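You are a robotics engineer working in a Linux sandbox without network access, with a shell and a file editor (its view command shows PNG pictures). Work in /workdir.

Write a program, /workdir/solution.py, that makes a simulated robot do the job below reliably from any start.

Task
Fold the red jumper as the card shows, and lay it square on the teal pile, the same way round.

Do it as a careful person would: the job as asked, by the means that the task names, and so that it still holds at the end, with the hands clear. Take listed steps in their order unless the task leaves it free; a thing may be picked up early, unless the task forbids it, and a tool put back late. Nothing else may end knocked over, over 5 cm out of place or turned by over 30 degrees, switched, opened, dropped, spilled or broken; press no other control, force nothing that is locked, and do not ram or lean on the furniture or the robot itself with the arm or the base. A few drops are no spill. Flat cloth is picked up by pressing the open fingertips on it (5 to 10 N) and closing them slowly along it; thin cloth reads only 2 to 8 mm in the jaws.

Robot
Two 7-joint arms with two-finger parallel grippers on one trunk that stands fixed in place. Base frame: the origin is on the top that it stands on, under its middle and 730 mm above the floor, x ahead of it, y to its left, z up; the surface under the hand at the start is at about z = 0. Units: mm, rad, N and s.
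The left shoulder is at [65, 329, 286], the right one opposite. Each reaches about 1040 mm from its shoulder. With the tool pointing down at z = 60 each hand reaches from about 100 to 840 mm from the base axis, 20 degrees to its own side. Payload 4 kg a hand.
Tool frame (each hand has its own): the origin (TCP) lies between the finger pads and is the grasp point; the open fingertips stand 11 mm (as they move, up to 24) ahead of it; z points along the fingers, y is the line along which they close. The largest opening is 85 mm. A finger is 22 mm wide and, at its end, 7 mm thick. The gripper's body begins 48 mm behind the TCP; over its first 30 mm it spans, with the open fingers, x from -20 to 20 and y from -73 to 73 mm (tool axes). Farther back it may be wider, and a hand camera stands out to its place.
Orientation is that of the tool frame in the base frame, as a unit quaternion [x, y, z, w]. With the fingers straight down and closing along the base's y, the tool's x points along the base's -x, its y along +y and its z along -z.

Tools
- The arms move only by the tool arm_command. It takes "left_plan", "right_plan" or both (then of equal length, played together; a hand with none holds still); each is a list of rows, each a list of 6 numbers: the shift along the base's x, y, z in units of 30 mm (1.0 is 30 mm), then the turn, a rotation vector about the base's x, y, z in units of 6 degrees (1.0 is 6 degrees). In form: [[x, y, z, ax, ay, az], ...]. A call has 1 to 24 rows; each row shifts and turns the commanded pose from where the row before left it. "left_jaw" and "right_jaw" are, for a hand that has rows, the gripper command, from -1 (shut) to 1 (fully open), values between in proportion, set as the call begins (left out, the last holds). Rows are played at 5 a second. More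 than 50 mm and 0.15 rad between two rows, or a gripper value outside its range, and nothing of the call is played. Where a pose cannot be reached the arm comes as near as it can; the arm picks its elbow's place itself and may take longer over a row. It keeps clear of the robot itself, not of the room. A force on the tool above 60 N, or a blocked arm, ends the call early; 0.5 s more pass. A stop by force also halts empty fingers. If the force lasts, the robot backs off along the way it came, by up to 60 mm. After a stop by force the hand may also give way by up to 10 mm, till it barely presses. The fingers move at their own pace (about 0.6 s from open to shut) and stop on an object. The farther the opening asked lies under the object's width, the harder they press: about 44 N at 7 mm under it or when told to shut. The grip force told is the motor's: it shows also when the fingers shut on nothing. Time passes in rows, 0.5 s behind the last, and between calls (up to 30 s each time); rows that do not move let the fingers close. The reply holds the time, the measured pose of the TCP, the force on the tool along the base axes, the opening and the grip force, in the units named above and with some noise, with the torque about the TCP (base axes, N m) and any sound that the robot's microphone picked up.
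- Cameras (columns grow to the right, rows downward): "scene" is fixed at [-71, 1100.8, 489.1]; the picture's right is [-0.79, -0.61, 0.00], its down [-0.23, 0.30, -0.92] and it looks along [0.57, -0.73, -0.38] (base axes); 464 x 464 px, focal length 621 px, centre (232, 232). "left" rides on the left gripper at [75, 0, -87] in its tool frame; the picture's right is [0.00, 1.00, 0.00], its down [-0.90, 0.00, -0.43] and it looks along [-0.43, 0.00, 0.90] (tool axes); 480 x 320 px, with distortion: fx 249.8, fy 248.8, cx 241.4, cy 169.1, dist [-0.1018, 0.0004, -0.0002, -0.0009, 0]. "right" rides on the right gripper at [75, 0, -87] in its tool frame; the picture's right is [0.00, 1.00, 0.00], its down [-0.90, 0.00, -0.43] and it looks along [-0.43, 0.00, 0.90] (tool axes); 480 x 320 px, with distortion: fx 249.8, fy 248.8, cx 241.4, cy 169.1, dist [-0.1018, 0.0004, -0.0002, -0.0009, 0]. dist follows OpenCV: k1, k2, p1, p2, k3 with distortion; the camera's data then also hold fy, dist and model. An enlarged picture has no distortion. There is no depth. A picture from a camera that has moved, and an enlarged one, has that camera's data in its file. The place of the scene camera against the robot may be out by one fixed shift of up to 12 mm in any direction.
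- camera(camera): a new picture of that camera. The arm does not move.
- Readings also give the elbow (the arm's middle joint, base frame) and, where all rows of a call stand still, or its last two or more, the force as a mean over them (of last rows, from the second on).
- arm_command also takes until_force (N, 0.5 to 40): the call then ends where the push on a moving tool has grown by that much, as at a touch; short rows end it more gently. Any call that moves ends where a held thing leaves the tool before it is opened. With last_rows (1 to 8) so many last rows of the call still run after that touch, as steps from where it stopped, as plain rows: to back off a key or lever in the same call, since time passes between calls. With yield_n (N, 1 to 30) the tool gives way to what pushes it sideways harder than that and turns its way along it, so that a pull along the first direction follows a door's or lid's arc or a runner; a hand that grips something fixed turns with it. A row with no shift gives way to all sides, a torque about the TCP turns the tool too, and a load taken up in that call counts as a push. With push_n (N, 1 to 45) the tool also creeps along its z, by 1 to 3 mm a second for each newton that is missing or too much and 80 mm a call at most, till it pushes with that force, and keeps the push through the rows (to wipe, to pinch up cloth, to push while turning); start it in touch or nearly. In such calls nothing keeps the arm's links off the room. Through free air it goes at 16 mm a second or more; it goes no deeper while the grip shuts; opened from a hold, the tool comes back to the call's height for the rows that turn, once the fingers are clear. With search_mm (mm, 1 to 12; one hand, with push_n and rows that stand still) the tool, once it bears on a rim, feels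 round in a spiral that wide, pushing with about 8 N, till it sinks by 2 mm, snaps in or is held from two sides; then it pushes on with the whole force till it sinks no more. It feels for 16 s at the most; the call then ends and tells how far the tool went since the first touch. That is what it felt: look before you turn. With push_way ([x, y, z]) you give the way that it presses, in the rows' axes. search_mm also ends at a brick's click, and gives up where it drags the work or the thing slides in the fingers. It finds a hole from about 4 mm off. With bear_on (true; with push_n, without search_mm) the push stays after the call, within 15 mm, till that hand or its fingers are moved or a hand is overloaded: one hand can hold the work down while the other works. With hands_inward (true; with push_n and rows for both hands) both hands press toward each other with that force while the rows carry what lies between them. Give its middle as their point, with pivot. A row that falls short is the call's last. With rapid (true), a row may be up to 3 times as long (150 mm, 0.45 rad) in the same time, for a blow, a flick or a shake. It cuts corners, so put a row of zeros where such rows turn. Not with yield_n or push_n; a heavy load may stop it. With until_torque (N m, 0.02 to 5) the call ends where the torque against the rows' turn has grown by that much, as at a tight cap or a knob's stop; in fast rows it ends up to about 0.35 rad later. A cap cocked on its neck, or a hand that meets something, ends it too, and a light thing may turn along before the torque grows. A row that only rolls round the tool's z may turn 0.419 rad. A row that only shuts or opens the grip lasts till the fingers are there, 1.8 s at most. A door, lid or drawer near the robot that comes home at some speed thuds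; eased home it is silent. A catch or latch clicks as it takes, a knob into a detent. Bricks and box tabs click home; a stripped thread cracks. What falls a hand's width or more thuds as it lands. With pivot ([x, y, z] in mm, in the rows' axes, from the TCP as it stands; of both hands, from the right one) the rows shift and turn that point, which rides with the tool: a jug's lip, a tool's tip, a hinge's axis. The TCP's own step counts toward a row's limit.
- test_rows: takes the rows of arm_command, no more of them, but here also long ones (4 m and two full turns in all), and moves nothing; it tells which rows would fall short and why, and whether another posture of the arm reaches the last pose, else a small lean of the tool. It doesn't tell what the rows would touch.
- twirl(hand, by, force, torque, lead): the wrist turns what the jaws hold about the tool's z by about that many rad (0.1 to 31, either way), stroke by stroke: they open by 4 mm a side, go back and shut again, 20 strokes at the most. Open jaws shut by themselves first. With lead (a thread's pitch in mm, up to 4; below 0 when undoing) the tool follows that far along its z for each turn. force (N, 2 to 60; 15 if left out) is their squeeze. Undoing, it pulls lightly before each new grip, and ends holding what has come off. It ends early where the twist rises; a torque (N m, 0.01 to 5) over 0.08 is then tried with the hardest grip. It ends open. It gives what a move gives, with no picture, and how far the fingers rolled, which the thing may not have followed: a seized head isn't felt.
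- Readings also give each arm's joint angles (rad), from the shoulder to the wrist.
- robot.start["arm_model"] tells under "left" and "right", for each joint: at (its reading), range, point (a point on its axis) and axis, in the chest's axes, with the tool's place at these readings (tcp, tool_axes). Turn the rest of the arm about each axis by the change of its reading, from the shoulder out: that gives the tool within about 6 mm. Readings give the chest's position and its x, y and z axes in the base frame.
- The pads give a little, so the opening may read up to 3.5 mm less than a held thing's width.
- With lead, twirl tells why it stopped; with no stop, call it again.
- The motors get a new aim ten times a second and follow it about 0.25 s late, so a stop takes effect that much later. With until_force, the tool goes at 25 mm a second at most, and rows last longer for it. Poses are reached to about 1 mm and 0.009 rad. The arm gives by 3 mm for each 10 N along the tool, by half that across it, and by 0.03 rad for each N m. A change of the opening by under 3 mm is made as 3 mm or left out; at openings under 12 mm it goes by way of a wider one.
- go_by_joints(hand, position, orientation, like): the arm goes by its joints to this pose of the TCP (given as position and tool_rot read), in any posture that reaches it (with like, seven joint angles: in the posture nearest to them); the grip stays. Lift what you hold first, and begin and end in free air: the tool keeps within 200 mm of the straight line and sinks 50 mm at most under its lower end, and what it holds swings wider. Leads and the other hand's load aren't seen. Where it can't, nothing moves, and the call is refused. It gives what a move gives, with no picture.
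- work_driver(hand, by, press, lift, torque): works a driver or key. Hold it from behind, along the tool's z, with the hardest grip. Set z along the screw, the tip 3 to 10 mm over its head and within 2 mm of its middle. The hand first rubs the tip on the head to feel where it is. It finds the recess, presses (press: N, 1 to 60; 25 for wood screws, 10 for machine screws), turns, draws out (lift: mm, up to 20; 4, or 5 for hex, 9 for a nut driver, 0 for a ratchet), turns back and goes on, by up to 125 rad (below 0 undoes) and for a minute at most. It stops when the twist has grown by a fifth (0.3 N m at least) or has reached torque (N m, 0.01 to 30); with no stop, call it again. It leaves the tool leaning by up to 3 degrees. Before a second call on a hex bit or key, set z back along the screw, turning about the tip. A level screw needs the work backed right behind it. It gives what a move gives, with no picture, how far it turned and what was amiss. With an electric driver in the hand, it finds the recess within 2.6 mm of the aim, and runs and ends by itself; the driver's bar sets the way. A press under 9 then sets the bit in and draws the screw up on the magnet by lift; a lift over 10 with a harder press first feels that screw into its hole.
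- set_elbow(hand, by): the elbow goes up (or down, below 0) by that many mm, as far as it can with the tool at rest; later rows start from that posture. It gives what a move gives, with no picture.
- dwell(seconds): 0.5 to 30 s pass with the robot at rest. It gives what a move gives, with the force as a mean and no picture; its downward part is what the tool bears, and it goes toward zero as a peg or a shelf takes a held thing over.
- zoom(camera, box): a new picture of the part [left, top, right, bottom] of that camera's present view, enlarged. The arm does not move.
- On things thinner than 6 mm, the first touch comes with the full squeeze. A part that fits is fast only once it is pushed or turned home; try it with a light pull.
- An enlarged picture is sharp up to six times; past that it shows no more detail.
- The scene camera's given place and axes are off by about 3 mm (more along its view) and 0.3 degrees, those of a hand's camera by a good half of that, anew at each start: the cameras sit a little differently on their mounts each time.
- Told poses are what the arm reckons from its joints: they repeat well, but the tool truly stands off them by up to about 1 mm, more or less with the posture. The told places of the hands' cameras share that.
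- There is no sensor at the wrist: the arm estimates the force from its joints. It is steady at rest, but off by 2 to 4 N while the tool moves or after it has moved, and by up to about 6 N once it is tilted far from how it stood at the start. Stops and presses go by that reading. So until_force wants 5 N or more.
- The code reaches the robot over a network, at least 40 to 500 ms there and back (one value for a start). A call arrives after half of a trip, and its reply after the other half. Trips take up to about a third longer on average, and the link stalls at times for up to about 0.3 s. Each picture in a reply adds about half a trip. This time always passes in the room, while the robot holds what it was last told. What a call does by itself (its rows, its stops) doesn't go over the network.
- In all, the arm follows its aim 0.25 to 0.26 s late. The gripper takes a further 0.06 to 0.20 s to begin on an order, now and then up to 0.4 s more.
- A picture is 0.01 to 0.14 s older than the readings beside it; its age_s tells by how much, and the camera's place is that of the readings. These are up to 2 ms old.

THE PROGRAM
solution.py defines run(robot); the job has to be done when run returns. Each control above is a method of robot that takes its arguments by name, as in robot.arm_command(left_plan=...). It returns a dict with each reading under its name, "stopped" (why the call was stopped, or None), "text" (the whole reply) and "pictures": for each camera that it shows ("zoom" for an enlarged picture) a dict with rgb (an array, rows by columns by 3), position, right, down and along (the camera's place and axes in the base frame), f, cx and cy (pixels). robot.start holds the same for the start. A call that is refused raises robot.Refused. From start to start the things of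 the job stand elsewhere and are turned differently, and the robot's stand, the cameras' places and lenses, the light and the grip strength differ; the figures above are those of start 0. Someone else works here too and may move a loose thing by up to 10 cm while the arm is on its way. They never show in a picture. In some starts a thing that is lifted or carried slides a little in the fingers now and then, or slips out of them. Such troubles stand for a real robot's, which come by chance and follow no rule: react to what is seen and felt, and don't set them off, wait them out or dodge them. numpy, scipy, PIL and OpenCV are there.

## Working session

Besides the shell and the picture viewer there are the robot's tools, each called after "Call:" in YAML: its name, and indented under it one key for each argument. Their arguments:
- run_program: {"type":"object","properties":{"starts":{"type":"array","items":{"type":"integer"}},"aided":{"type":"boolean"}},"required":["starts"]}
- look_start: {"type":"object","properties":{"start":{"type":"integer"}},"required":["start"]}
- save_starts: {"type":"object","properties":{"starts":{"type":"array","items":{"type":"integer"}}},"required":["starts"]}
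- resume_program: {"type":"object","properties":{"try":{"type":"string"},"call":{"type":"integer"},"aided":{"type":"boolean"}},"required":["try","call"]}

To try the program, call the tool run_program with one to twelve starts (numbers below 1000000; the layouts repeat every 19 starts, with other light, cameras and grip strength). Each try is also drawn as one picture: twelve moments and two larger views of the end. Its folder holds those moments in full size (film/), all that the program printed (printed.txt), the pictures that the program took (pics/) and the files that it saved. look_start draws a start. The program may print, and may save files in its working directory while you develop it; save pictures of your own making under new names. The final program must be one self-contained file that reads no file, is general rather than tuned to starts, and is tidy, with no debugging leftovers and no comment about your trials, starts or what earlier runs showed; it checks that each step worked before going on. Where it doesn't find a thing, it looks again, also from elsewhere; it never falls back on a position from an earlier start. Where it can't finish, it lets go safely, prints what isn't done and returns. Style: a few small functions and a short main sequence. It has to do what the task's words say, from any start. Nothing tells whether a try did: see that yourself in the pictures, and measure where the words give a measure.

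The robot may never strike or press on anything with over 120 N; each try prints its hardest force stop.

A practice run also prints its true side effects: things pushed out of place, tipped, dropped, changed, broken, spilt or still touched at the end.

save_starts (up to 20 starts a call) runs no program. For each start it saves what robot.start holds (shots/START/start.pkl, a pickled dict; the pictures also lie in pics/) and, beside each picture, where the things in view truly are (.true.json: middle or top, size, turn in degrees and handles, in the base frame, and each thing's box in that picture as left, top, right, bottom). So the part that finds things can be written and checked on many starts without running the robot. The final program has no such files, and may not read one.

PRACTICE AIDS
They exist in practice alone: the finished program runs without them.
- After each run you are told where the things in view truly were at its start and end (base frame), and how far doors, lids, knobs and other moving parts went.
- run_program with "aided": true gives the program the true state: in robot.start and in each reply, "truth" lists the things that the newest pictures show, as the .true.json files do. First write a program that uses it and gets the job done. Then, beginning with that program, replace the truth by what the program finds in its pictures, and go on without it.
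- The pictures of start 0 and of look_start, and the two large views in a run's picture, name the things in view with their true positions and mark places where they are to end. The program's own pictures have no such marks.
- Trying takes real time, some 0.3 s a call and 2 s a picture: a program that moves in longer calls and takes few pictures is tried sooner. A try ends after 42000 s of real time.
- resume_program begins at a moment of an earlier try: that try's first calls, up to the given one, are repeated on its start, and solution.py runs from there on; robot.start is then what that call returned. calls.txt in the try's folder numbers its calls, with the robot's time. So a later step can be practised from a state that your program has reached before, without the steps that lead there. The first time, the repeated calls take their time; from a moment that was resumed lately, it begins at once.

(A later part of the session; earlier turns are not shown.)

Call:
run_program:
  starts: [615,634,653,672,618,637,617,612,610,632,620,645]
  aided: true

```text
start 615: the program ran to its end; ended at 294 s after 140 calls; force stops 0; side effects: none; picture: runs/032_start615/film.png
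truly, at the start (base frame, mm): red jumper middle [355.0, 73.0, 24.0], its own corners (two of the hem, then the upper outer ends) [[355.0, 170.0, 5.0], [455.0, -1.0, 3.0], [386.0, 34.0, 9.0], [302.0, 60.0, 3.0]], the middle of its top edge [417.0, 105.0, 1.0], 20% lying open; folding card middle [459.0, 474.0, 133.0], turned -92.0 degrees; folded teal jumper middle [186.0, 491.0, 38.0], turned -83.0 degrees; folded teal jumper middle [189.0, 504.0, 13.0], turned -85.0 degrees
truly, at the end (base frame, mm): red jumper middle [332.0, -519.0, 22.0], its own corners (two of the hem, then the upper outer ends) [[268.0, -482.0, 4.0], [404.0, -464.0, 5.0], [377.0, -550.0, 12.0], [296.0, -540.0, 17.0]], the middle of its top edge [380.0, -461.0, 2.0], 17% lying open; folded teal jumper middle [186.0, 491.0, 38.0], turned -83.0 degrees; folded teal jumper middle [189.0, 504.0, 13.0], turned -85.0 degrees; folding card middle [459.0, 474.0, 133.0], turned -92.0 degrees
The jumper is not folded onto the pile: a move ended 42 mm short (stopped in row 3 (left hand): the arm was blocked (forearm on something outside); the commanded pose is now the measured one)

start 634: the program ran to its end; ended at 565 s after 278 calls; force stops 0; side effects: none; picture: runs/032_start634/film.png
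truly, at the start (base frame, mm): red jumper middle [355.0, 73.0, 24.0], its own corners (two of the hem, then the upper outer ends) [[355.0, 171.0, 5.0], [455.0, -1.0, 3.0], [386.0, 34.0, 9.0], [302.0, 60.0, 3.0]], the middle of its top edge [417.0, 106.0, 1.0], 20% lying open; folding card middle [459.0, 474.0, 133.0], turned -92.0 degrees; folded teal jumper middle [186.0, 491.0, 38.0], turned -83.0 degrees; folded teal jumper middle [189.0, 505.0, 13.0], turned -85.0 degrees
truly, at the end (base frame, mm): red jumper middle [330.0, -516.0, 22.0], its own corners (two of the hem, then the upper outer ends) [[271.0, -478.0, 4.0], [404.0, -458.0, 5.0], [372.0, -546.0, 4.0], [293.0, -541.0, 16.0]], the middle of its top edge [380.0, -463.0, 2.0], 18% lying open; folded teal jumper middle [186.0, 491.0, 38.0], turned -83.0 degrees; folded teal jumper middle [189.0, 505.0, 13.0], turned -85.0 degrees; folding card middle [459.0, 474.0, 133.0], turned -92.0 degrees
The jumper is not folded onto the pile: a move ended 184 mm short (stopped in row 1 (left hand): the arm was blocked (forearm on something outside); the commanded pose is now the measured one)

start 653: the program ran to its end; ended at 509 s after 256 calls; force stops 0; side effects: none; picture: runs/032_start653/film.png
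truly, at the start (base frame, mm): red jumper middle [355.0, 73.0, 24.0], its own corners (two of the hem, then the upper outer ends) [[355.0, 171.0, 5.0], [455.0, -1.0, 3.0], [386.0, 34.0, 9.0], [302.0, 60.0, 3.0]], the middle of its top edge [417.0, 106.0, 1.0], 20% lying open; folding card middle [459.0, 474.0, 133.0], turned -92.0 degrees; folded teal jumper middle [186.0, 491.0, 38.0], turned -83.0 degrees; folded teal jumper middle [189.0, 505.0, 13.0], turned -85.0 degrees
truly, at the end (base frame, mm): red jumper middle [333.0, -521.0, 21.0], its own corners (two of the hem, then the upper outer ends) [[270.0, -476.0, 3.0], [408.0, -471.0, 4.0], [380.0, -551.0, 9.0], [288.0, -543.0, 16.0]], the middle of its top edge [379.0, -464.0, 2.0], 19% lying open; folded teal jumper middle [186.0, 491.0, 38.0], turned -83.0 degrees; folded teal jumper middle [189.0, 505.0, 13.0], turned -85.0 degrees; folding card middle [459.0, 474.0, 133.0], turned -92.0 degrees
The jumper is not folded onto the pile: a move ended 112 mm short (stopped in row 9 (left hand): the arm was blocked (forearm on something outside); the commanded pose is now the measured one)

start 672: the program ran to its end; ended at 271 s after 140 calls; force stops 0; side effects: none; picture: runs/032_start672/film.png
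truly, at the start (base frame, mm): red jumper middle [355.0, 73.0, 24.0], its own corners (two of the hem, then the upper outer ends) [[355.0, 171.0, 5.0], [455.0, -1.0, 3.0], [386.0, 34.0, 9.0], [302.0, 60.0, 3.0]], the middle of its top edge [417.0, 106.0, 1.0], 20% lying open; folding card middle [459.0, 474.0, 133.0], turned -92.0 degrees; folded teal jumper middle [186.0, 491.0, 38.0], turned -83.0 degrees; folded teal jumper middle [189.0, 505.0, 13.0], turned -85.0 degrees
truly, at the end (base frame, mm): red jumper middle [338.0, -523.0, 21.0], its own corners (two of the hem, then the upper outer ends) [[278.0, -467.0, 4.0], [406.0, -466.0, 3.0], [380.0, -553.0, 11.0], [306.0, -542.0, 18.0]], the middle of its top edge [387.0, -469.0, 2.0], 18% lying open; folded teal jumper middle [186.0, 491.0, 38.0], turned -83.0 degrees; folded teal jumper middle [189.0, 505.0, 13.0], turned -85.0 degrees; folding card middle [459.0, 474.0, 133.0], turned -92.0 degrees; loom project board middle [340.0, 255.0, -197.0], turned -90.0 degrees
The jumper is not folded onto the pile: a move ended 44 mm short (stopped in row 3 (left hand): the arm was blocked (forearm on something outside); the commanded pose is now the measured one)

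start 618: the program ran to its end; ended at 501 s after 251 calls; force stops 0; side effects: none; picture: runs/032_start618/film.png
truly, at the start (base frame, mm): red jumper middle [417.0, 257.0, 24.0], its own corners (two of the hem, then the upper outer ends) [[463.0, 343.0, 5.0], [471.0, 146.0, 3.0], [426.0, 208.0, 9.0], [364.0, 271.0, 3.0]], the middle of its top edge [487.0, 257.0, 1.0], 20% lying open; folded teal jumper middle [229.0, 645.0, 38.0], turned -122.0 degrees; folding card middle [509.0, 670.0, 133.0], turned -90.0 degrees; folded teal jumper middle [236.0, 647.0, 13.0], turned -125.0 degrees
truly, at the end (base frame, mm): red jumper middle [393.0, -364.0, 20.0], its own corners (two of the hem, then the upper outer ends) [[398.0, -252.0, 7.0], [452.0, -337.0, 2.0], [397.0, -408.0, 15.0], [341.0, -374.0, 3.0]], the middle of its top edge [452.0, -379.0, 12.0], 19% lying open; folded teal jumper middle [229.0, 645.0, 38.0], turned -122.0 degrees; folded teal jumper middle [236.0, 647.0, 13.0], turned -125.0 degrees; folding card middle [509.0, 670.0, 133.0], turned -90.0 degrees

start 637: the program ran to its end; ended at 524 s after 248 calls; force stops 0; side effects: none; picture: runs/032_start637/film.png
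truly, at the start (base frame, mm): red jumper middle [417.0, 257.0, 24.0], its own corners (two of the hem, then the upper outer ends) [[463.0, 343.0, 5.0], [471.0, 146.0, 3.0], [426.0, 208.0, 9.0], [364.0, 271.0, 3.0]], the middle of its top edge [487.0, 257.0, 1.0], 20% lying open; folding card middle [509.0, 670.0, 133.0], turned -90.0 degrees; folded teal jumper middle [229.0, 645.0, 38.0], turned -122.0 degrees; folded teal jumper middle [236.0, 647.0, 13.0], turned -125.0 degrees
truly, at the end (base frame, mm): red jumper middle [391.0, -363.0, 19.0], its own corners (two of the hem, then the upper outer ends) [[397.0, -255.0, 7.0], [473.0, -318.0, 6.0], [393.0, -411.0, 8.0], [333.0, -380.0, 3.0]], the middle of its top edge [449.0, -381.0, 7.0], 20% lying open; folded teal jumper middle [229.0, 645.0, 38.0], turned -122.0 degrees; folded teal jumper middle [236.0, 647.0, 13.0], turned -125.0 degrees; folding card middle [509.0, 670.0, 133.0], turned -90.0 degrees

start 617: the program ran to its end; ended at 417 s after 220 calls; force stops 0; side effects: none; picture: runs/032_start617/film.png
truly, at the start (base frame, mm): red jumper middle [459.0, 272.0, 24.0], its own corners (two of the hem, then the upper outer ends) [[469.0, 369.0, 5.0], [550.0, 189.0, 3.0], [485.0, 230.0, 9.0], [404.0, 265.0, 3.0]], the middle of its top edge [524.0, 298.0, 1.0], 20% lying open; folded teal jumper middle [330.0, 678.0, 38.0], turned -81.0 degrees; folding card middle [610.0, 702.0, 133.0], turned -90.0 degrees; folded teal jumper middle [333.0, 694.0, 13.0], turned -84.0 degrees
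truly, at the end (base frame, mm): red jumper middle [469.0, -318.0, 19.0], its own corners (two of the hem, then the upper outer ends) [[412.0, -269.0, 4.0], [552.0, -268.0, 6.0], [509.0, -353.0, 12.0], [426.0, -335.0, 15.0]], the middle of its top edge [528.0, -267.0, 2.0], 19% lying open; folded teal jumper middle [330.0, 678.0, 38.0], turned -81.0 degrees; folded teal jumper middle [333.0, 694.0, 13.0], turned -84.0 degrees; folding card middle [610.0, 702.0, 133.0], turned -90.0 degrees

start 612: the program ran to its end; ended at 28 s after 11 calls; force stops 0; side effects: none; picture: runs/032_start612/film.png
truly, at the start (base frame, mm): red jumper middle [293.0, 299.0, 24.0], its own corners (two of the hem, then the upper outer ends) [[265.0, 393.0, 5.0], [409.0, 258.0, 3.0], [333.0, 271.0, 9.0], [246.0, 272.0, 3.0]], the middle of its top edge [343.0, 348.0, 1.0], 20% lying open; collar stand middle [410.0, 312.0, 641.0], turned -90.0 degrees; crank wheel middle [380.0, 485.0, 654.0], turned -90.0 degrees
truly, at the end (base frame, mm): red jumper middle [293.0, 299.0, 24.0], its own corners (two of the hem, then the upper outer ends) [[265.0, 393.0, 5.0], [409.0, 258.0, 3.0], [333.0, 271.0, 9.0], [246.0, 272.0, 3.0]], the middle of its top edge [343.0, 348.0, 1.0], 20% lying open; folded teal jumper middle [122.0, 725.0, 38.0], turned -71.0 degrees; folded teal jumper middle [122.0, 746.0, 13.0], turned -73.0 degrees; folding card middle [412.0, 722.0, 133.0], turned -91.0 degrees; ball winder base middle [375.0, 715.0, 679.0], turned -90.0 degrees; winder project board middle [420.0, 710.0, 644.0], turned -90.0 degrees
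The jumper is not folded onto the pile: there is no room to spread it between the robot and the wall

start 610: the program ran to its end; ended at 391 s after 179 calls; force stops 0; side effects: none; picture: runs/032_start610/film.png
truly, at the start (base frame, mm): red jumper middle [384.0, -31.0, 24.0], its own corners (two of the hem, then the upper outer ends) [[404.0, 64.0, 5.0], [466.0, -124.0, 3.0], [405.0, -76.0, 9.0], [329.0, -33.0, 3.0]], the middle of its top edge [451.0, -12.0, 1.0], 20% lying open; folding card middle [554.0, 309.0, 133.0], turned -90.0 degrees; folded teal jumper middle [273.0, 418.0, 38.0], turned -115.0 degrees
truly, at the end (base frame, mm): red jumper middle [396.0, -649.0, 20.0], its own corners (two of the hem, then the upper outer ends) [[393.0, -546.0, 8.0], [472.0, -616.0, 7.0], [419.0, -691.0, 12.0], [346.0, -669.0, 3.0]], the middle of its top edge [440.0, -657.0, 11.0], 19% lying open; folded teal jumper middle [273.0, 418.0, 38.0], turned -115.0 degrees; folded teal jumper middle [277.0, 422.0, 13.0], turned -118.0 degrees; folding card middle [554.0, 309.0, 133.0], turned -90.0 degrees

start 632: the program ran to its end; ended at 393 s after 184 calls; force stops 0; side effects: none; picture: runs/032_start632/film.png
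truly, at the start (base frame, mm): red jumper middle [423.0, -104.0, 24.0], its own corners (two of the hem, then the upper outer ends) [[455.0, -12.0, 5.0], [494.0, -206.0, 3.0], [439.0, -151.0, 9.0], [369.0, -99.0, 3.0]], the middle of its top edge [492.0, -93.0, 1.0], 20% lying open; folding card middle [557.0, 319.0, 133.0], turned -89.0 degrees; folded teal jumper middle [288.0, 343.0, 38.0], turned -71.0 degrees; folded teal jumper middle [289.0, 363.0, 13.0], turned -74.0 degrees
truly, at the end (base frame, mm): red jumper middle [432.0, -648.0, 20.0], its own corners (two of the hem, then the upper outer ends) [[439.0, -533.0, 8.0], [508.0, -611.0, 6.0], [437.0, -693.0, 12.0], [384.0, -660.0, 2.0]], the middle of its top edge [483.0, -671.0, 5.0], 20% lying open; folded teal jumper middle [288.0, 343.0, 38.0], turned -71.0 degrees; folded teal jumper middle [289.0, 363.0, 13.0], turned -74.0 degrees; folding card middle [557.0, 319.0, 133.0], turned -89.0 degrees

start 620: the program ran to its end; ended at 420 s after 189 calls; force stops 0; side effects: none; picture: runs/032_start620/film.png
truly, at the start (base frame, mm): red jumper middle [394.0, -89.0, 24.0], its own corners (two of the hem, then the upper outer ends) [[406.0, 8.0, 5.0], [483.0, -174.0, 3.0], [419.0, -131.0, 9.0], [339.0, -95.0, 3.0]], the middle of its top edge [459.0, -64.0, 1.0], 20% lying open; folding card middle [555.0, 346.0, 133.0], turned -90.0 degrees; folded teal jumper middle [272.0, 388.0, 38.0], turned -111.0 degrees; folded teal jumper middle [276.0, 392.0, 13.0], turned -114.0 degrees
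truly, at the end (base frame, mm): red jumper middle [403.0, -620.0, 20.0], its own corners (two of the hem, then the upper outer ends) [[368.0, -575.0, 4.0], [481.0, -578.0, 5.0], [441.0, -656.0, 13.0], [354.0, -629.0, 16.0]], the middle of its top edge [448.0, -603.0, 5.0], 18% lying open; folded teal jumper middle [272.0, 388.0, 38.0], turned -111.0 degrees; folded teal jumper middle [276.0, 392.0, 13.0], turned -114.0 degrees; folding card middle [555.0, 346.0, 133.0], turned -90.0 degrees

start 645: the program ran to its end; ended at 347 s after 161 calls; force stops 0; side effects: none; picture: runs/032_start645/film.png
truly, at the start (base frame, mm): red jumper middle [409.0, 68.0, 24.0], its own corners (two of the hem, then the upper outer ends) [[436.0, 162.0, 5.0], [484.0, -30.0, 3.0], [427.0, 22.0, 9.0], [355.0, 71.0, 3.0]], the middle of its top edge [478.0, 82.0, 1.0], 20% lying open; folded teal jumper middle [285.0, 397.0, 38.0], turned -97.0 degrees; folding card middle [563.0, 459.0, 133.0], turned -89.0 degrees; folded teal jumper middle [292.0, 403.0, 13.0], turned -100.0 degrees
truly, at the end (base frame, mm): red jumper middle [422.0, -571.0, 20.0], its own corners (two of the hem, then the upper outer ends) [[424.0, -464.0, 8.0], [499.0, -534.0, 7.0], [434.0, -612.0, 12.0], [370.0, -587.0, 3.0]], the middle of its top edge [471.0, -586.0, 9.0], 19% lying open; folded teal jumper middle [285.0, 397.0, 38.0], turned -97.0 degrees; folded teal jumper middle [292.0, 403.0, 13.0], turned -100.0 degrees; folding card middle [563.0, 459.0, 133.0], turned -89.0 degrees
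```

```bash
cd /workdir && grep -c TROUBLE runs/032_start*/log.txt; for s in 615 672; do echo "=== $s"; grep -vE "^      |truth|fault|^  File|^    [a-z~^]*\(|\^\^|variant" runs/032_start$s/log.txt | cut -c1-420 | tail -32; done
```

```text
runs/032_start610/log.txt:0
runs/032_start612/log.txt:0
runs/032_start615/log.txt:3
runs/032_start617/log.txt:0
runs/032_start618/log.txt:0
runs/032_start620/log.txt:0
runs/032_start632/log.txt:0
runs/032_start634/log.txt:1
runs/032_start637/log.txt:0
runs/032_start645/log.txt:0
runs/032_start653/log.txt:2
runs/032_start672/log.txt:2
=== 615
[look] t=236.2 real=1034 l:[231, 120, 381, 87, 0, 6] F[-1, 1, 1] w39.9 sw1 r:[230, -140, 380, -90, 0, -6] F[0, 1, -1] w39.9 sw0
    frame [165.7 -10. ] 1.3027551975274565e-14 30:120/-120 55:177/-177 100:263/-263 160:336/-337 220:143/-143 280:137/-137 340:133/-133 ends 0 354
    elbow right 6 -> -18 [ 382. -140.  505.] cost 2 gap 357
    elbow left 5 -> -12 [240. 168. 383.] cost 3 gap 151
[down] t=255.5 real=1048 l:[227, 134, 1, 0, -3, -5] F[-2, 1, 6] w36.0 sw-4 r:[503, 116, 3, 0, 7, -6] F[1, 1, 2] w36.0 sw-29
    elbow left -4 -> -12 [247. 162. 333.] cost 48 gap 128
[shut] t=258.2 real=1051 l:[227, 116, 0, 0, -2, -6] F[-1, 1, 0] w0.0 sw-6 r:[503, 97, 2, 0, 7, -6] F[-1, 0, 0] w0.0 sw-29
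[pinched] t=258.2 real=1051 l:[227, 116, 0, 0, -2, -6] F[-1, 1, 0] w0.0 sw-6 r:[503, 97, 2, 0, 7, -6] F[-1, 0, 0] w0.0 sw-29
    elbow right -29 -> -18 [464. 133. 331.] cost 79 gap 159
    elbow left -31 -> -42 [215.  28. 380.] cost 48 gap 152
    elbow right -11 -> -30 [461.  10. 374.] cost 48 gap 152
   TROUBLE arm_command stopped in row 2 (right hand): the arm was blocked (upper arm on something outside); the commanded pose is now the measured one [] [([225.1, 47.7, 58.1], [1.82, 0.841, 0.89, 1.958, -0.421, 0.939, -0.716], [-10.9, 21.0, 562.9]), ([498.9, 31.7, 52.9], [0.738, 0.759, 0.288, 1.787, -1.063, 0.518, 0.353], [279.2, -138.1, 590.1])]
    elbow left -35 -> -51 [195. -69. 344.] cost 22 gap 153
    elbow got 44
    elbow right -10 -> -27 [458. -85. 337.] cost 22 gap 153
[laid] t=275.6 real=1069 l:[227, 53, 16, 0, 6, 24] F[-1, 1, 2] w0.0 sw44 r:[503, 36, 11, -1, 8, 24] F[0, 0, 2] w0.0 sw-23
[laid] t=275.6 real=1069 l:[227, 53, 16, 0, 6, 24] F[-1, 1, 2] w0.0 sw44 r:[503, 36, 11, -1, 8, 24] F[0, 0, 2] w0.0 sw-23
    elbow left 44 -> 75 [192. -84. 319.] cost 6 gap 152
[gone] t=280.5 real=1074 l:[227, 21, 92, 0, 6, 24] F[-1, 1, 1] w26.1 sw67 r:[503, 3, 86, -1, 9, 24] F[0, 0, -1] w26.1 sw-24
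    elbow right -24 -> -12 [ 454. -133.  387.] cost 19 gap 150
   TROUBLE arm_command stopped in row 2 (left hand): the arm was blocked (forearm on something outside); the commanded pose is now the measured one [] [([221.2, 147.0, 175.9], [-0.211, 0.974, -1.906, 2.265, 0.887, 1.395, -2.646], [393.8, 416.0, 527.8]), ([321.3, -169.1, 193.4], [1.464, 0.232, 1.1, 2.128, -0.26, 0.925, -0.792], [79.9, -229.2, 694.0])]
    elbow left 75 -> 81 [231. 150. 486.] cost 63 gap 332
   TROUBLE arm_command stopped in row 3 (left hand): the arm was blocked (forearm on something outside); the commanded pose is now the measured one [] [([220.1, 146.5, 176.8], [-0.237, 0.927, -1.88, 2.265, 0.866, 1.342, -2.745], [380.0, 422.0, 542.9]), ([313.4, -168.2, 193.5], [1.525, 0.223, 1.145, 2.145, -0.255, 0.922, -0.963], [72.9, -232.0, 695.1])]
Traceback (most recent call last):
<run_path>.Trouble: a move ended 42 mm short (stopped in row 3 (left hand): the arm was blocked (forearm on something outside); the commanded pose is now the measured one)

    elbow left 71 -> 81 [231. 150. 487.] cost 16 gap 329
=== 672
[flipped] t=193.7 real=829 l:[491, 107, 7, -90, 4, 0] F[2, 1, -2] w0.0 sw-27 r:[491, -127, 8, -90, 6, 0] F[-1, -1, 1] w0.0 sw-36
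    elbow right -36 -> -33 [ 457. -127.  340.] cost 0 gap 148
[look] t=218.7 real=848 l:[232, 120, 380, 87, 0, 6] F[2, -1, -2] w40.1 sw1 r:[231, -141, 380, -90, 0, -6] F[-1, 0, 0] w40.1 sw1
    frame [165.7 -10. ] 1.3027551975274565e-14 30:120/-120 55:177/-177 100:263/-263 160:336/-337 220:143/-143 280:137/-137 340:133/-133 ends 0 354
    elbow right 5 -> -18 [ 381. -140.  504.] cost 2 gap 357
    elbow left 5 -> -12 [239. 169. 382.] cost 1 gap 151
[down] t=236.5 real=861 l:[228, 135, 1, 0, -3, -4] F[1, 1, 8] w36.4 sw-5 r:[504, 115, 3, 0, 7, -6] F[0, -1, 5] w36.0 sw-29
    elbow left -5 -> -12 [246. 160. 333.] cost 21 gap 128
[shut] t=238.8 real=864 l:[226, 118, 1, 0, -2, -6] F[-1, 4, 4] w0.0 sw-4 r:[503, 97, 2, 0, 7, -6] F[0, 1, 3] w0.0 sw-29
[pinched] t=238.8 real=864 l:[226, 118, 1, 0, -2, -6] F[-1, 4, 4] w0.0 sw-4 r:[503, 97, 2, 0, 7, -6] F[0, 1, 3] w0.0 sw-29
    elbow left -31 -> -39 [216.  30. 380.] cost 39 gap 138
    elbow right -18 -> -33 [463.  12. 373.] cost 39 gap 138
    elbow left -38 -> -45 [197. -73. 342.] cost 12 gap 138
    elbow got 41
    elbow right -14 -> -30 [462. -88. 336.] cost 12 gap 138
[laid] t=252.9 real=877 l:[228, 51, 16, 0, 6, 25] F[1, -1, -1] w0.0 sw48 r:[504, 35, 10, -2, 8, 25] F[0, 0, 0] w0.0 sw-28
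[laid] t=252.9 real=877 l:[228, 51, 16, 0, 6, 25] F[1, -1, -1] w0.0 sw48 r:[504, 35, 10, -2, 8, 25] F[0, 0, 0] w0.0 sw-28
    elbow left 48 -> 75 [194. -88. 317.] cost 2 gap 141
[gone] t=258.1 real=881 l:[228, 20, 90, 0, 6, 25] F[2, -1, -2] w25.8 sw67 r:[503, 4, 85, -2, 8, 25] F[3, -2, 0] w25.8 sw-29
    elbow right -29 -> -18 [ 456. -135.  385.] cost 5 gap 138
   TROUBLE arm_command stopped in row 2 (left hand): the arm was blocked (forearm on something outside); the commanded pose is now the measured one [] [([223.8, 147.4, 178.0], [-0.211, 0.976, -1.916, 2.262, 0.89, 1.41, -2.621], [393.7, 416.0, 526.8]), ([324.9, -170.6, 193.9], [1.536, 0.274, 1.22, 2.124, -0.316, 0.944, -0.675], [74.0, -211.1, 689.1])]
    elbow left 75 -> 81 [231. 150. 488.] cost 63 gap 334
   TROUBLE arm_command stopped in row 3 (left hand): the arm was blocked (forearm on something outside); the commanded pose is now the measured one [] [([222.2, 146.8, 179.1], [-0.239, 0.925, -1.887, 2.26, 0.866, 1.354, -2.766], [379.9, 422.0, 543.8]), ([315.1, -171.0, 193.9], [1.62, 0.272, 1.297, 2.149, -0.319, 0.942, -0.883], [64.1, -211.1, 689.8])]
Traceback (most recent call last):
<run_path>.Trouble: a move ended 44 mm short (stopped in row 3 (left hand): the arm was blocked (forearm on something outside); the commanded pose is now the measured one)

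    elbow left 71 -> 81 [230. 151. 489.] cost 18 gap 332
```

```bash
cd /workdir && for s in 634 653; do echo "=== $s"; grep -vE "^      |truth|^  File|^    [a-z~^]*\(|\^\^|variant|pinched" runs/032_start$s/log.txt | cut -c1-400 | sed -n '/frame/,$p'; done
```

```text
=== 634
    frame [165.7 -10. ] 1.3027551975274565e-14 30:120/-120 55:177/-177 100:263/-263 160:336/-337 220:143/-143 280:137/-137 340:133/-133 ends 0 354
    elbow right 6 -> -18 [ 380. -140.  504.] cost 2 gap 358
    elbow left 6 -> -12 [239. 168. 383.] cost 1 gap 150
[down] t=241.4 real=915 l:[228, 134, 1, 0, -3, -5] F[1, 2, 8] w36.4 sw-4 r:[504, 115, 2, 0, 7, -6] F[0, 1, 2] w36.0 sw-28
    elbow left -4 -> -12 [245. 161. 333.] cost 17 gap 130
[shut] t=244.5 real=918 l:[227, 117, 1, 0, -3, -6] F[0, 4, 2] w0.0 sw-6 r:[504, 97, 1, 0, 7, -6] F[-2, 1, 0] w0.0 sw-29
    elbow right -17 -> -36 [464.  10. 374.] cost 41 gap 136
    elbow left -28 -> -51 [216.  28. 379.] cost 41 gap 136
[laid] t=254.0 real=927 l:[227, 52, 16, 0, 6, 25] F[0, 1, 0] w0.0 sw-37 r:[504, 36, 11, -2, 8, 25] F[-2, 0, 1] w0.0 sw-18
[laid] t=254.0 real=927 l:[227, 52, 16, 0, 6, 25] F[0, 1, 0] w0.0 sw-37 r:[504, 36, 11, -2, 8, 25] F[-2, 0, 1] w0.0 sw-18
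    elbow right -18 -> -30 [ 460. -106.  310.] cost 7 gap 137
[gone] t=258.3 real=931 l:[228, 20, 91, 0, 6, 25] F[0, 1, -1] w26.0 sw-37 r:[505, 4, 87, -2, 9, 25] F[-3, 2, 0] w26.0 sw-33
    elbow right -33 -> -18 [ 456. -137.  386.] cost 8 gap 137
[look] t=280.8 real=946 l:[230, 120, 380, 87, 0, 6] F[0, 0, 0] w40.0 sw1 r:[232, -140, 381, -90, 0, -6] F[0, -2, 0] w40.0 sw0
    fold_side left fault -5.0 30:87/-120 55:87/-177 100:245/-263 160:211/-337 220:87/-143 280:87/-137 340:87/-133 ends 0 354
    elbow left 5 -> -18 [384. 120. 504.] cost 2 gap 359
    elbow right 5 -> -12 [ 257. -191.  381.] cost 1 gap 146
[down] t=298.1 real=959 l:[505, -135, 3, -1, 7, 6] F[2, 1, 3] w36.0 sw-29 r:[228, -154, 2, 0, -6, 5] F[-1, 0, 3] w36.0 sw-7
[shut] t=300.2 real=962 l:[503, -116, 1, 0, 7, 6] F[1, 0, 0] w0.0 sw-28 r:[228, -136, 1, 0, -5, 6] F[-2, -2, 4] w0.0 sw-5
    elbow left -17 -> -33 [461. -31. 374.] cost 38 gap 139
    elbow right -25 -> -48 [225. -49. 380.] cost 38 gap 139
[laid] t=311.3 real=972 l:[504, -55, 11, 2, 8, -25] F[0, 1, -1] w0.0 sw-15 r:[228, -72, 17, 0, 6, -24] F[-1, 1, 1] w0.0 sw-36
[laid] t=311.3 real=972 l:[504, -55, 11, 2, 8, -25] F[0, 1, -1] w0.0 sw-15 r:[228, -72, 17, 0, 6, -24] F[-1, 1, 1] w0.0 sw-36
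    elbow left -15 -> -30 [461.  84. 312.] cost 1 gap 140
[gone] t=316.2 real=976 l:[504, -23, 86, 2, 8, -25] F[1, 1, -1] w26.0 sw-28 r:[228, -39, 91, 0, 6, -24] F[0, 0, -1] w26.0 sw-36
    elbow left -28 -> -24 [461. 116. 387.] cost 0 gap 140
[look] t=334.0 real=989 l:[230, 120, 380, 87, 0, 6] F[1, 1, -1] w40.0 sw1 r:[231, -140, 380, -90, 0, -6] F[-2, 1, 0] w40.0 sw0
    fold_side right fault -5.0 30:87/-87 55:87/-87 100:245/-243 160:211/-209 220:87/-87 280:87/-87 340:87/-87 ends 0 354
    elbow left 11 -> -27 [308. 298. 381.] cost 3 gap 512
[down] t=347.2 real=998 l:[297, 264, 0, -9, -2, -2] F[-2, 3, 5] w36.0 sw-26 r:[271, -340, 156, -45, 0, 0] F[-2, 3, 0] w40.0 sw2
    elbow left -26 -> -33 [309. 278. 333.] cost 0 gap 461
[shut] t=349.5 real=1000 l:[295, 246, 0, -9, -2, -6] F[1, 2, 1] w0.0 sw-31 r:[271, -340, 156, -45, 0, 0] F[-2, 3, 0] w40.0 sw2
[laid] t=356.6 real=1007 l:[429, -47, 15, 72, -16, 6] F[0, 2, 0] w0.0 sw-72 r:[271, -340, 156, -45, 0, 0] F[-1, 3, 0] w40.0 sw2
[laid] t=356.6 real=1007 l:[429, -47, 15, 72, -16, 6] F[0, 2, 0] w0.0 sw-72 r:[271, -340, 156, -45, 0, 0] F[-1, 3, 0] w40.0 sw2
[gone] t=359.2 real=1009 l:[453, -55, 91, 71, -12, 6] F[-1, 1, -2] w26.0 sw-69 r:[271, -340, 156, -45, 0, 0] F[-1, 3, 0] w40.0 sw2
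[look] t=371.2 real=1017 l:[231, 120, 380, 87, 0, 6] F[1, 1, -1] w40.0 sw1 r:[231, -140, 380, -90, 0, -6] F[-3, -1, -1] w40.0 sw-2
    lay_sleeve left fault -39.0 30:87/-87 55:87/-87 100:87/-243 160:87/-209 220:87/-87 280:87/-87 340:87/-87 ends 0 354
    elbow right 15 -> -27 [ 313. -315.  381.] cost 4 gap 512
[down] t=385.9 real=1028 l:[270, 319, 155, 45, 0, 0] F[0, 1, 0] w40.0 sw2 r:[297, -283, 0, 9, -3, -1] F[-3, -1, 6] w36.0 sw-27
[shut] t=387.1 real=1029 l:[270, 319, 155, 45, 0, 0] F[0, 1, 0] w40.0 sw2 r:[294, -266, 1, 9, -3, 2] F[-2, -1, 4] w0.0 sw-26
[laid] t=394.2 real=1036 l:[270, 319, 155, 45, 0, 0] F[0, 1, 0] w40.0 sw2 r:[429, 27, 15, -71, -16, -6] F[0, 0, 0] w0.0 sw-64
[laid] t=394.2 real=1036 l:[270, 319, 155, 45, 0, 0] F[0, 1, 0] w40.0 sw2 r:[429, 27, 15, -71, -16, -6] F[0, 0, 0] w0.0 sw-64
[gone] t=396.8 real=1038 l:[270, 319, 155, 45, 0, 0] F[0, 1, 0] w40.0 sw2 r:[453, 35, 90, -71, -12, -7] F[-1, 0, 0] w26.0 sw-66
[look] t=409.0 real=1046 l:[231, 120, 380, 87, 0, 6] F[-1, 1, -1] w40.0 sw0 r:[232, -140, 380, -90, 0, -6] F[-2, 1, -2] w40.0 sw0
    lay_sleeve right fault -39.0 30:87/-87 55:87/-87 100:87/-87 160:87/-87 220:87/-87 280:87/-87 340:87/-87 ends 0 354
    elbow right 2 -> -24 [ 269. -141.  454.] cost 3 gap 263
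    elbow left 5 -> -27 [270. 122. 454.] cost 3 gap 263
[down] t=429.0 real=1061 l:[512, 52, 4, 91, 9, -10] F[1, 2, 2] w36.0 sw-31 r:[512, -71, 5, -92, 11, 10] F[-2, 0, 1] w36.0 sw-27
[shut] t=430.3 real=1063 l:[494, 53, 2, 91, 6, -10] F[1, 2, 0] w0.0 sw-31 r:[494, -72, 3, -91, 9, 10] F[-3, 1, 0] w0.0 sw-27
[laid] t=436.7 real=1069 l:[216, 53, 23, 91, 18, -6] F[0, 0, 0] w0.0 sw-10 r:[217, -72, 23, -91, 16, 3] F[-1, 0, 1] w0.0 sw-14
[laid] t=436.7 real=1069 l:[216, 53, 23, 91, 18, -6] F[0, 0, 0] w0.0 sw-10 r:[217, -72, 23, -91, 16, 3] F[-1, 0, 1] w0.0 sw-14
[gone] t=439.9 real=1072 l:[181, 53, 98, 91, 18, -6] F[0, 1, -1] w28.0 sw-37 r:[182, -72, 98, -91, 15, 3] F[-3, 2, 0] w28.0 sw-30
[look] t=457.1 real=1083 l:[231, 121, 381, 87, 0, 6] F[-1, 1, -1] w40.0 sw3 r:[231, -139, 380, -90, 0, -6] F[-2, 2, -1] w40.0 sw2
    fold_hem fault -39.0 30:89/-89 55:89/-89 100:89/-89 160:89/-89 ends 0 186
[down] t=473.5 real=1096 l:[193, 55, -2, 90, 7, 0] F[0, 2, 5] w64.4 sw-6 r:[211, -170, 170, 90, 0, 0] F[-1, 2, 0] w40.0 sw1
[shut] t=476.3 real=1098 l:[227, 55, 0, 90, 7, 0] F[-1, 0, 2] w0.0 sw-6 r:[211, -170, 170, 90, 0, 0] F[-1, 2, 0] w40.0 sw1
    elbow left -6 -> -18 [183.  55. 331.] cost 1 gap 252
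[down] t=483.0 real=1104 l:[226, 54, 18, 90, 2, -14] F[0, 1, 0] w0.0 sw12 r:[195, -75, -2, 90, 7, 0] F[-1, 0, 4] w64.4 sw-3
    elbow right -3 -> -12 [152. -75. 328.] cost 1 gap 218
[shut] t=487.0 real=1108 l:[226, 55, 18, 90, 2, -14] F[0, 1, 0] w0.0 sw12 r:[226, -75, 1, 90, 7, 3] F[-2, 1, 1] w0.0 sw-4
    elbow right -4 -> -21 [184. -90. 331.] cost 31 gap 227
[lifted] t=496.9 real=1118 l:[305, 56, 237, 90, 5, -12] F[0, 1, -2] w0.0 sw0 r:[306, -75, 237, 89, 6, 10] F[-2, 2, 0] w0.0 sw0
[over] t=505.5 real=1127 l:[69, 538, 218, 99, 2, -12] F[0, 1, -2] w0.0 sw1 r:[89, 407, 217, 103, -49, 17] F[0, -3, 2] w0.0 sw-19
[placed] t=510.4 real=1133 l:[191, 557, 68, 107, -5, -23] F[1, 0, -1] w0.0 sw-20 r:[209, 426, 70, 91, -35, 22] F[-1, -2, 0] w0.0 sw-25
    elbow left -20 -> -12 [220. 687. 374.] cost 1 gap 311
[end] t=525.1 real=1146 l:[225, 442, 300, 90, 20, 12] F[0, 2, 0] w28.0 sw13 r:[271, 59, 154, 45, 0, 0] F[-2, 2, 1] w28.0 sw-42
[end] t=536.2 real=1155 l:[226, 443, 300, 90, 20, 12] F[1, 2, -1] w85.3 sw21 r:[271, 59, 154, 45, 0, 0] F[-2, 2, 1] w28.0 sw-42
    band -20 8 moved 0
[press] t=540.3 real=1157 l:[192, 493, 43, 16, -7, -1] F[1, 1, 0] w85.3 sw-18 r:[271, 59, 154, 45, 0, 0] F[-2, 2, 1] w28.0 sw-42
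    elbow left -18 -> -12 [231. 499. 376.] cost 3 gap 329
[drew] t=543.4 real=1160 l:[232, 499, 44, 9, -4, -1] F[1, 1, 0] w85.3 sw-13 r:[271, 59, 154, 45, 0, 0] F[-2, 2, 1] w28.0 sw-42
[end] t=547.6 real=1163 l:[225, 441, 300, 90, 20, 12] F[0, 1, -1] w85.3 sw16 r:[271, 59, 154, 45, 0, 0] F[-2, 2, 1] w28.0 sw-42
    band 10 0 moved 0
[pat] t=552.2 real=1166 l:[125, 531, 59, 9, -7, -1] F[1, 2, -1] w48.4 sw27 r:[271, 59, 154, 45, 0, 0] F[-2, 2, 1] w28.0 sw-41
[pat] t=556.8 real=1170 l:[141, 436, 58, 9, -22, -4] F[0, 2, -1] w48.4 sw23 r:[271, 59, 154, 45, 0, 0] F[-2, 2, 1] w28.0 sw-41
   TROUBLE arm_command stopped in row 1 (left hand): the arm was blocked (forearm on something outside); the commanded pose is now the measured one [] [([149.0, 435.0, 151.4], [0.675, 0.588, 1.946, 2.519, -0.417, 0.997, 1.473], [255.0, 192.1, 632.9]), ([271.1, 59.3, 177.9], [1.81, 0.702, 1.211, 1.745, -0.7, 1.206, 0.384], [4.1, -58.9, 603.0])]
Traceback (most recent call last):
<run_path>.Trouble: a move ended 184 mm short (stopped in row 1 (left hand): the arm was blocked (forearm on something outside); the commanded pose is now the measured one)

=== 653
    frame [169.7 -10. ] 1.3027551975274565e-14 30:120/-120 55:177/-177 100:263/-263 160:336/-337 220:143/-143 280:137/-137 340:133/-133 ends 0 354
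    elbow right 5 -> -18 [ 387. -140.  504.] cost 2 gap 354
    elbow left 6 -> -12 [238. 170. 382.] cost 1 gap 156
[down] t=234.3 real=951 l:[231, 134, 1, 0, -2, -5] F[0, -2, 4] w36.0 sw-4 r:[507, 114, 3, 0, 7, -6] F[0, -1, 4] w36.0 sw-28
    elbow left -4 -> -15 [245. 161. 333.] cost 45 gap 130
[shut] t=236.9 real=953 l:[232, 117, 0, 0, -1, -6] F[1, 0, 0] w0.0 sw-10 r:[507, 96, 1, 0, 7, -6] F[1, 2, 2] w0.0 sw-29
    elbow left -34 -> -42 [219.  30. 380.] cost 46 gap 150
    elbow right -18 -> -30 [466.  13. 373.] cost 46 gap 150
   TROUBLE arm_command stopped in row 2 (right hand): the arm was blocked (upper arm on something outside); the commanded pose is now the measured one [] [([230.0, 47.9, 59.0], [1.806, 0.846, 0.897, 1.948, -0.424, 0.953, -0.703], [-7.2, 18.1, 561.0]), ([503.1, 34.3, 52.5], [0.799, 0.782, 0.391, 1.766, -1.121, 0.592, 0.38], [271.9, -120.0, 582.2])]
    elbow right -15 -> -27 [464. -83. 337.] cost 24 gap 149
    elbow left -35 -> -51 [202. -70. 344.] cost 24 gap 149
    elbow got 14
[laid] t=252.1 real=967 l:[232, 53, 16, 0, 6, 25] F[0, 0, 1] w0.0 sw13 r:[507, 39, 10, -1, 8, 24] F[2, 0, 0] w0.0 sw-22
[laid] t=252.1 real=967 l:[232, 53, 16, 0, 6, 25] F[0, 0, 1] w0.0 sw13 r:[507, 39, 10, -1, 8, 24] F[2, 0, 0] w0.0 sw-22
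[gone] t=255.0 real=969 l:[232, 21, 93, 0, 6, 25] F[0, 0, 0] w26.1 sw14 r:[506, 7, 86, -1, 8, 24] F[1, 0, -1] w26.1 sw-23
    elbow right -23 -> -12 [ 463. -130.  387.] cost 23 gap 148
[look] t=271.8 real=981 l:[235, 120, 381, 88, 0, 6] F[0, 0, 0] w40.0 sw0 r:[235, -140, 380, -90, 0, -6] F[1, 1, 0] w40.0 sw0
    fold_side left fault -5.0 30:87/-120 55:87/-177 100:245/-263 160:211/-337 220:87/-143 280:87/-137 340:87/-133 ends 0 354
    elbow left 10 -> -21 [384. 121. 504.] cost 2 gap 354
    elbow right 6 -> -12 [ 254. -189.  382.] cost 25 gap 140
[down] t=289.7 real=994 l:[507, -134, 1, 0, 7, 6] F[1, 0, 2] w36.0 sw-33 r:[231, -155, 2, 0, -6, 4] F[-1, 1, 6] w36.0 sw-6
[shut] t=292.0 real=997 l:[507, -117, 1, 0, 7, 6] F[-1, -1, 1] w0.0 sw-34 r:[232, -135, 1, 0, -4, 6] F[1, -1, 0] w0.0 sw-4
    elbow left -15 -> -27 [464.  28. 361.] cost 30 gap 153
    elbow right -32 -> -51 [212.  11. 367.] cost 30 gap 153
    elbow got -40
[laid] t=300.2 real=1004 l:[507, -55, 11, 2, 7, -25] F[-1, -1, 0] w0.0 sw-13 r:[232, -72, 15, 0, 6, -25] F[0, 0, 0] w0.0 sw-38
[laid] t=300.2 real=1004 l:[507, -55, 11, 2, 7, -25] F[-1, -1, 0] w0.0 sw-13 r:[232, -72, 15, 0, 6, -25] F[0, 0, 0] w0.0 sw-38
    elbow left -13 -> -27 [465.  84. 312.] cost 9 gap 150
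[gone] t=304.5 real=1008 l:[507, -23, 86, 2, 8, -25] F[0, -1, 0] w26.1 sw-26 r:[232, -40, 91, 0, 6, -25] F[0, 1, 0] w26.1 sw-35
    elbow left -26 -> -18 [464. 117. 387.] cost 3 gap 152
[look] t=322.6 real=1021 l:[235, 120, 380, 88, 0, 5] F[0, 0, 0] w40.0 sw1 r:[234, -140, 380, -90, 0, -6] F[1, 0, -2] w40.0 sw4
    fold_side right fault -5.0 30:87/-87 55:87/-87 100:245/-243 160:211/-209 220:87/-87 280:87/-87 340:87/-87 ends 0 354
    elbow left 10 -> -27 [311. 299. 382.] cost 2 gap 521
[down] t=335.6 real=1031 l:[300, 264, 0, -9, -2, -3] F[-1, 0, 6] w36.0 sw-26 r:[275, -340, 156, -45, 0, 0] F[2, 2, 0] w40.0 sw5
[shut] t=336.7 real=1032 l:[299, 246, 0, -8, -2, -6] F[-1, 0, 2] w0.0 sw-25 r:[275, -340, 156, -45, 0, 0] F[2, 2, 0] w40.0 sw5
[laid] t=344.2 real=1039 l:[434, -47, 16, 71, -16, 6] F[0, -1, 0] w0.0 sw-68 r:[275, -340, 156, -45, 0, 0] F[2, 1, 0] w40.0 sw5
[laid] t=344.2 real=1039 l:[434, -47, 16, 71, -16, 6] F[0, -1, 0] w0.0 sw-68 r:[275, -340, 156, -45, 0, 0] F[2, 1, 0] w40.0 sw5
[gone] t=347.8 real=1041 l:[457, -55, 91, 71, -12, 7] F[0, -2, -1] w26.1 sw-69 r:[275, -340, 156, -45, 0, 0] F[2, 1, 0] w40.0 sw5
[look] t=364.6 real=1053 l:[235, 120, 380, 88, 0, 6] F[-2, -1, 0] w40.0 sw1 r:[235, -140, 380, -90, 0, -6] F[1, 0, 0] w40.0 sw1
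    lay_sleeve left fault -39.0 30:87/-87 55:87/-87 100:87/-243 160:87/-209 220:87/-87 280:87/-87 340:87/-87 ends 0 354
    elbow right 10 -> -51 [ 310. -317.  381.] cost 5 gap 404
[down] t=379.0 real=1064 l:[275, 320, 156, 45, 0, 0] F[-1, -1, 1] w40.0 sw2 r:[302, -284, -1, 8, -2, 0] F[1, 0, 3] w36.0 sw-53
[shut] t=380.1 real=1065 l:[275, 320, 156, 45, 0, 0] F[-1, -1, 1] w40.0 sw2 r:[299, -265, 0, 9, -2, 4] F[1, -1, 0] w0.0 sw-52
[laid] t=387.6 real=1072 l:[275, 320, 156, 45, 0, 0] F[-1, -1, 1] w40.0 sw2 r:[433, 27, 15, -72, -17, -7] F[0, 0, 0] w0.0 sw-72
[laid] t=387.6 real=1072 l:[275, 320, 156, 45, 0, 0] F[-1, -1, 1] w40.0 sw2 r:[433, 27, 15, -72, -17, -7] F[0, 0, 0] w0.0 sw-72
[gone] t=390.2 real=1074 l:[275, 320, 156, 45, 0, 0] F[-1, -1, 1] w40.0 sw2 r:[457, 35, 90, -71, -12, -7] F[1, 0, -2] w26.1 sw-72
[look] t=402.1 real=1082 l:[235, 120, 380, 88, 0, 6] F[-1, 0, 1] w40.0 sw0 r:[235, -140, 381, -90, 0, -6] F[0, 0, -1] w40.0 sw1
    lay_sleeve right fault -39.0 30:87/-87 55:87/-87 100:87/-87 160:87/-87 220:87/-87 280:87/-87 340:87/-87 ends 0 354
    elbow right 2 -> -36 [ 273. -139.  454.] cost 4 gap 215
    elbow left 4 -> -39 [274. 122. 455.] cost 4 gap 215
    elbow left -38 -> -36 [453. 113. 446.] cost 0 gap 153
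    elbow right -41 -> -36 [ 493. -130.  383.] cost 0 gap 152
    elbow right -33 -> -30 [ 467. -129.  347.] cost 6 gap 156
[down] t=422.9 real=1098 l:[516, 52, 3, 91, 8, -10] F[1, -1, 2] w35.7 sw-29 r:[517, -72, 5, -92, 11, 10] F[1, 2, 2] w35.7 sw-32
    elbow right -32 -> -27 [ 455. -129.  328.] cost 10 gap 158
[shut] t=425.4 real=1100 l:[498, 52, 2, 91, 5, -10] F[0, 0, 1] w0.0 sw-29 r:[498, -72, 2, -91, 8, 10] F[1, 0, 1] w0.0 sw-27
[laid] t=430.7 real=1106 l:[219, 52, 22, 90, 18, -6] F[1, -1, 2] w0.0 sw-11 r:[220, -72, 22, -91, 16, 3] F[1, 1, -2] w0.0 sw-14
[laid] t=430.7 real=1106 l:[219, 52, 22, 90, 18, -6] F[1, -1, 2] w0.0 sw-11 r:[220, -72, 22, -91, 16, 3] F[1, 1, -2] w0.0 sw-14
[gone] t=434.0 real=1108 l:[185, 52, 97, 90, 18, -6] F[-1, 0, 1] w28.1 sw-31 r:[185, -71, 97, -91, 16, 3] F[0, 1, 0] w28.1 sw-29
[look] t=452.6 real=1121 l:[236, 119, 380, 88, 0, 6] F[-1, -1, 0] w40.0 sw1 r:[235, -141, 380, -90, 0, -6] F[0, 1, -2] w40.0 sw2
    fold_hem fault -39.0 30:89/-89 55:89/-89 100:89/-89 160:89/-89 ends 0 186
[down] t=469.3 real=1134 l:[198, 56, -2, 90, 6, 0] F[0, 1, 7] w64.4 sw-6 r:[216, -169, 169, 90, 0, 0] F[0, 0, -2] w40.0 sw1
[shut] t=471.6 real=1136 l:[231, 55, 0, 90, 8, 0] F[-3, -1, 6] w0.0 sw-7 r:[216, -169, 169, 90, 0, 0] F[0, -1, -2] w40.0 sw1
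    elbow left -7 -> -15 [186.  57. 330.] cost 1 gap 253
[down] t=478.6 real=1142 l:[231, 55, 17, 90, 2, -14] F[0, -1, 0] w0.0 sw10 r:[199, -75, -2, 90, 7, 0] F[0, 0, 4] w64.4 sw-3
    elbow right -3 -> -12 [158. -75. 328.] cost 1 gap 220
[shut] t=482.0 real=1146 l:[231, 55, 17, 90, 2, -14] F[0, -1, 0] w0.0 sw10 r:[231, -75, 1, 90, 7, 2] F[-3, 1, 4] w0.0 sw-5
    elbow right -5 -> -21 [187. -86. 331.] cost 6 gap 224
[lifted] t=492.5 real=1157 l:[309, 56, 237, 91, 6, -12] F[-1, -1, 0] w0.0 sw2 r:[310, -75, 237, 90, 6, 10] F[0, 1, -2] w0.0 sw-1
[over] t=499.1 real=1164 l:[68, 545, 218, 97, 2, -12] F[1, 0, 1] w0.0 sw-6 r:[84, 415, 215, 101, -51, 18] F[2, -1, -1] w0.0 sw-18
   TROUBLE arm_command stopped in row 9 (left hand): the arm was blocked (forearm on something outside); the commanded pose is now the measured one [] [([133.3, 559.1, 176.6], [-0.264, 0.515, 1.042, 2.053, -0.124, 1.189, -0.302], [262.1, 392.9, 649.2]), ([147.9, 415.3, 173.1], [1.36, 1.201, 0.614, 0.394, -1.065, 1.564, 0.518], [149.2, 53.1, 435.0])]
Traceback (most recent call last):
<run_path>.Trouble: a move ended 112 mm short (stopped in row 9 (left hand): the arm was blocked (forearm on something outside); the commanded pose is now the measured one)

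    elbow left -27 -> -12 [254. 637. 451.] cost 1 gap 158
    elbow left -17 -> -12 [254. 637. 451.] cost 0 gap 158
```

```bash
cd /workdir && ls runs/032_start634; tail -12 runs/032_start634/calls.txt | cut -c1-420; grep TROUBLE runs/032_start653/log.txt | tail -1 | cut -c1-600
```

```text
calls.txt
film
film.png
log.txt
pics
printed.txt
solution.py
267 544.5 s arm_command
268 547.6 s arm_command
269 547.7 s camera
270 550.7 s arm_command
271 552.2 s arm_command
272 553.3 s arm_command
273 554.6 s arm_command
274 556.8 s arm_command
275 558.8 s arm_command
276 563.1 s arm_command
277 564.3 s arm_command
278 565.3 s arm_command
   TROUBLE arm_command stopped in row 9 (left hand): the arm was blocked (forearm on something outside); the commanded pose is now the measured one [] [([133.3, 559.1, 176.6], [-0.264, 0.515, 1.042, 2.053, -0.124, 1.189, -0.302], [262.1, 392.9, 649.2]), ([147.9, 415.3, 173.1], [1.36, 1.201, 0.614, 0.394, -1.065, 1.564, 0.518], [149.2, 53.1, 435.0])]
```

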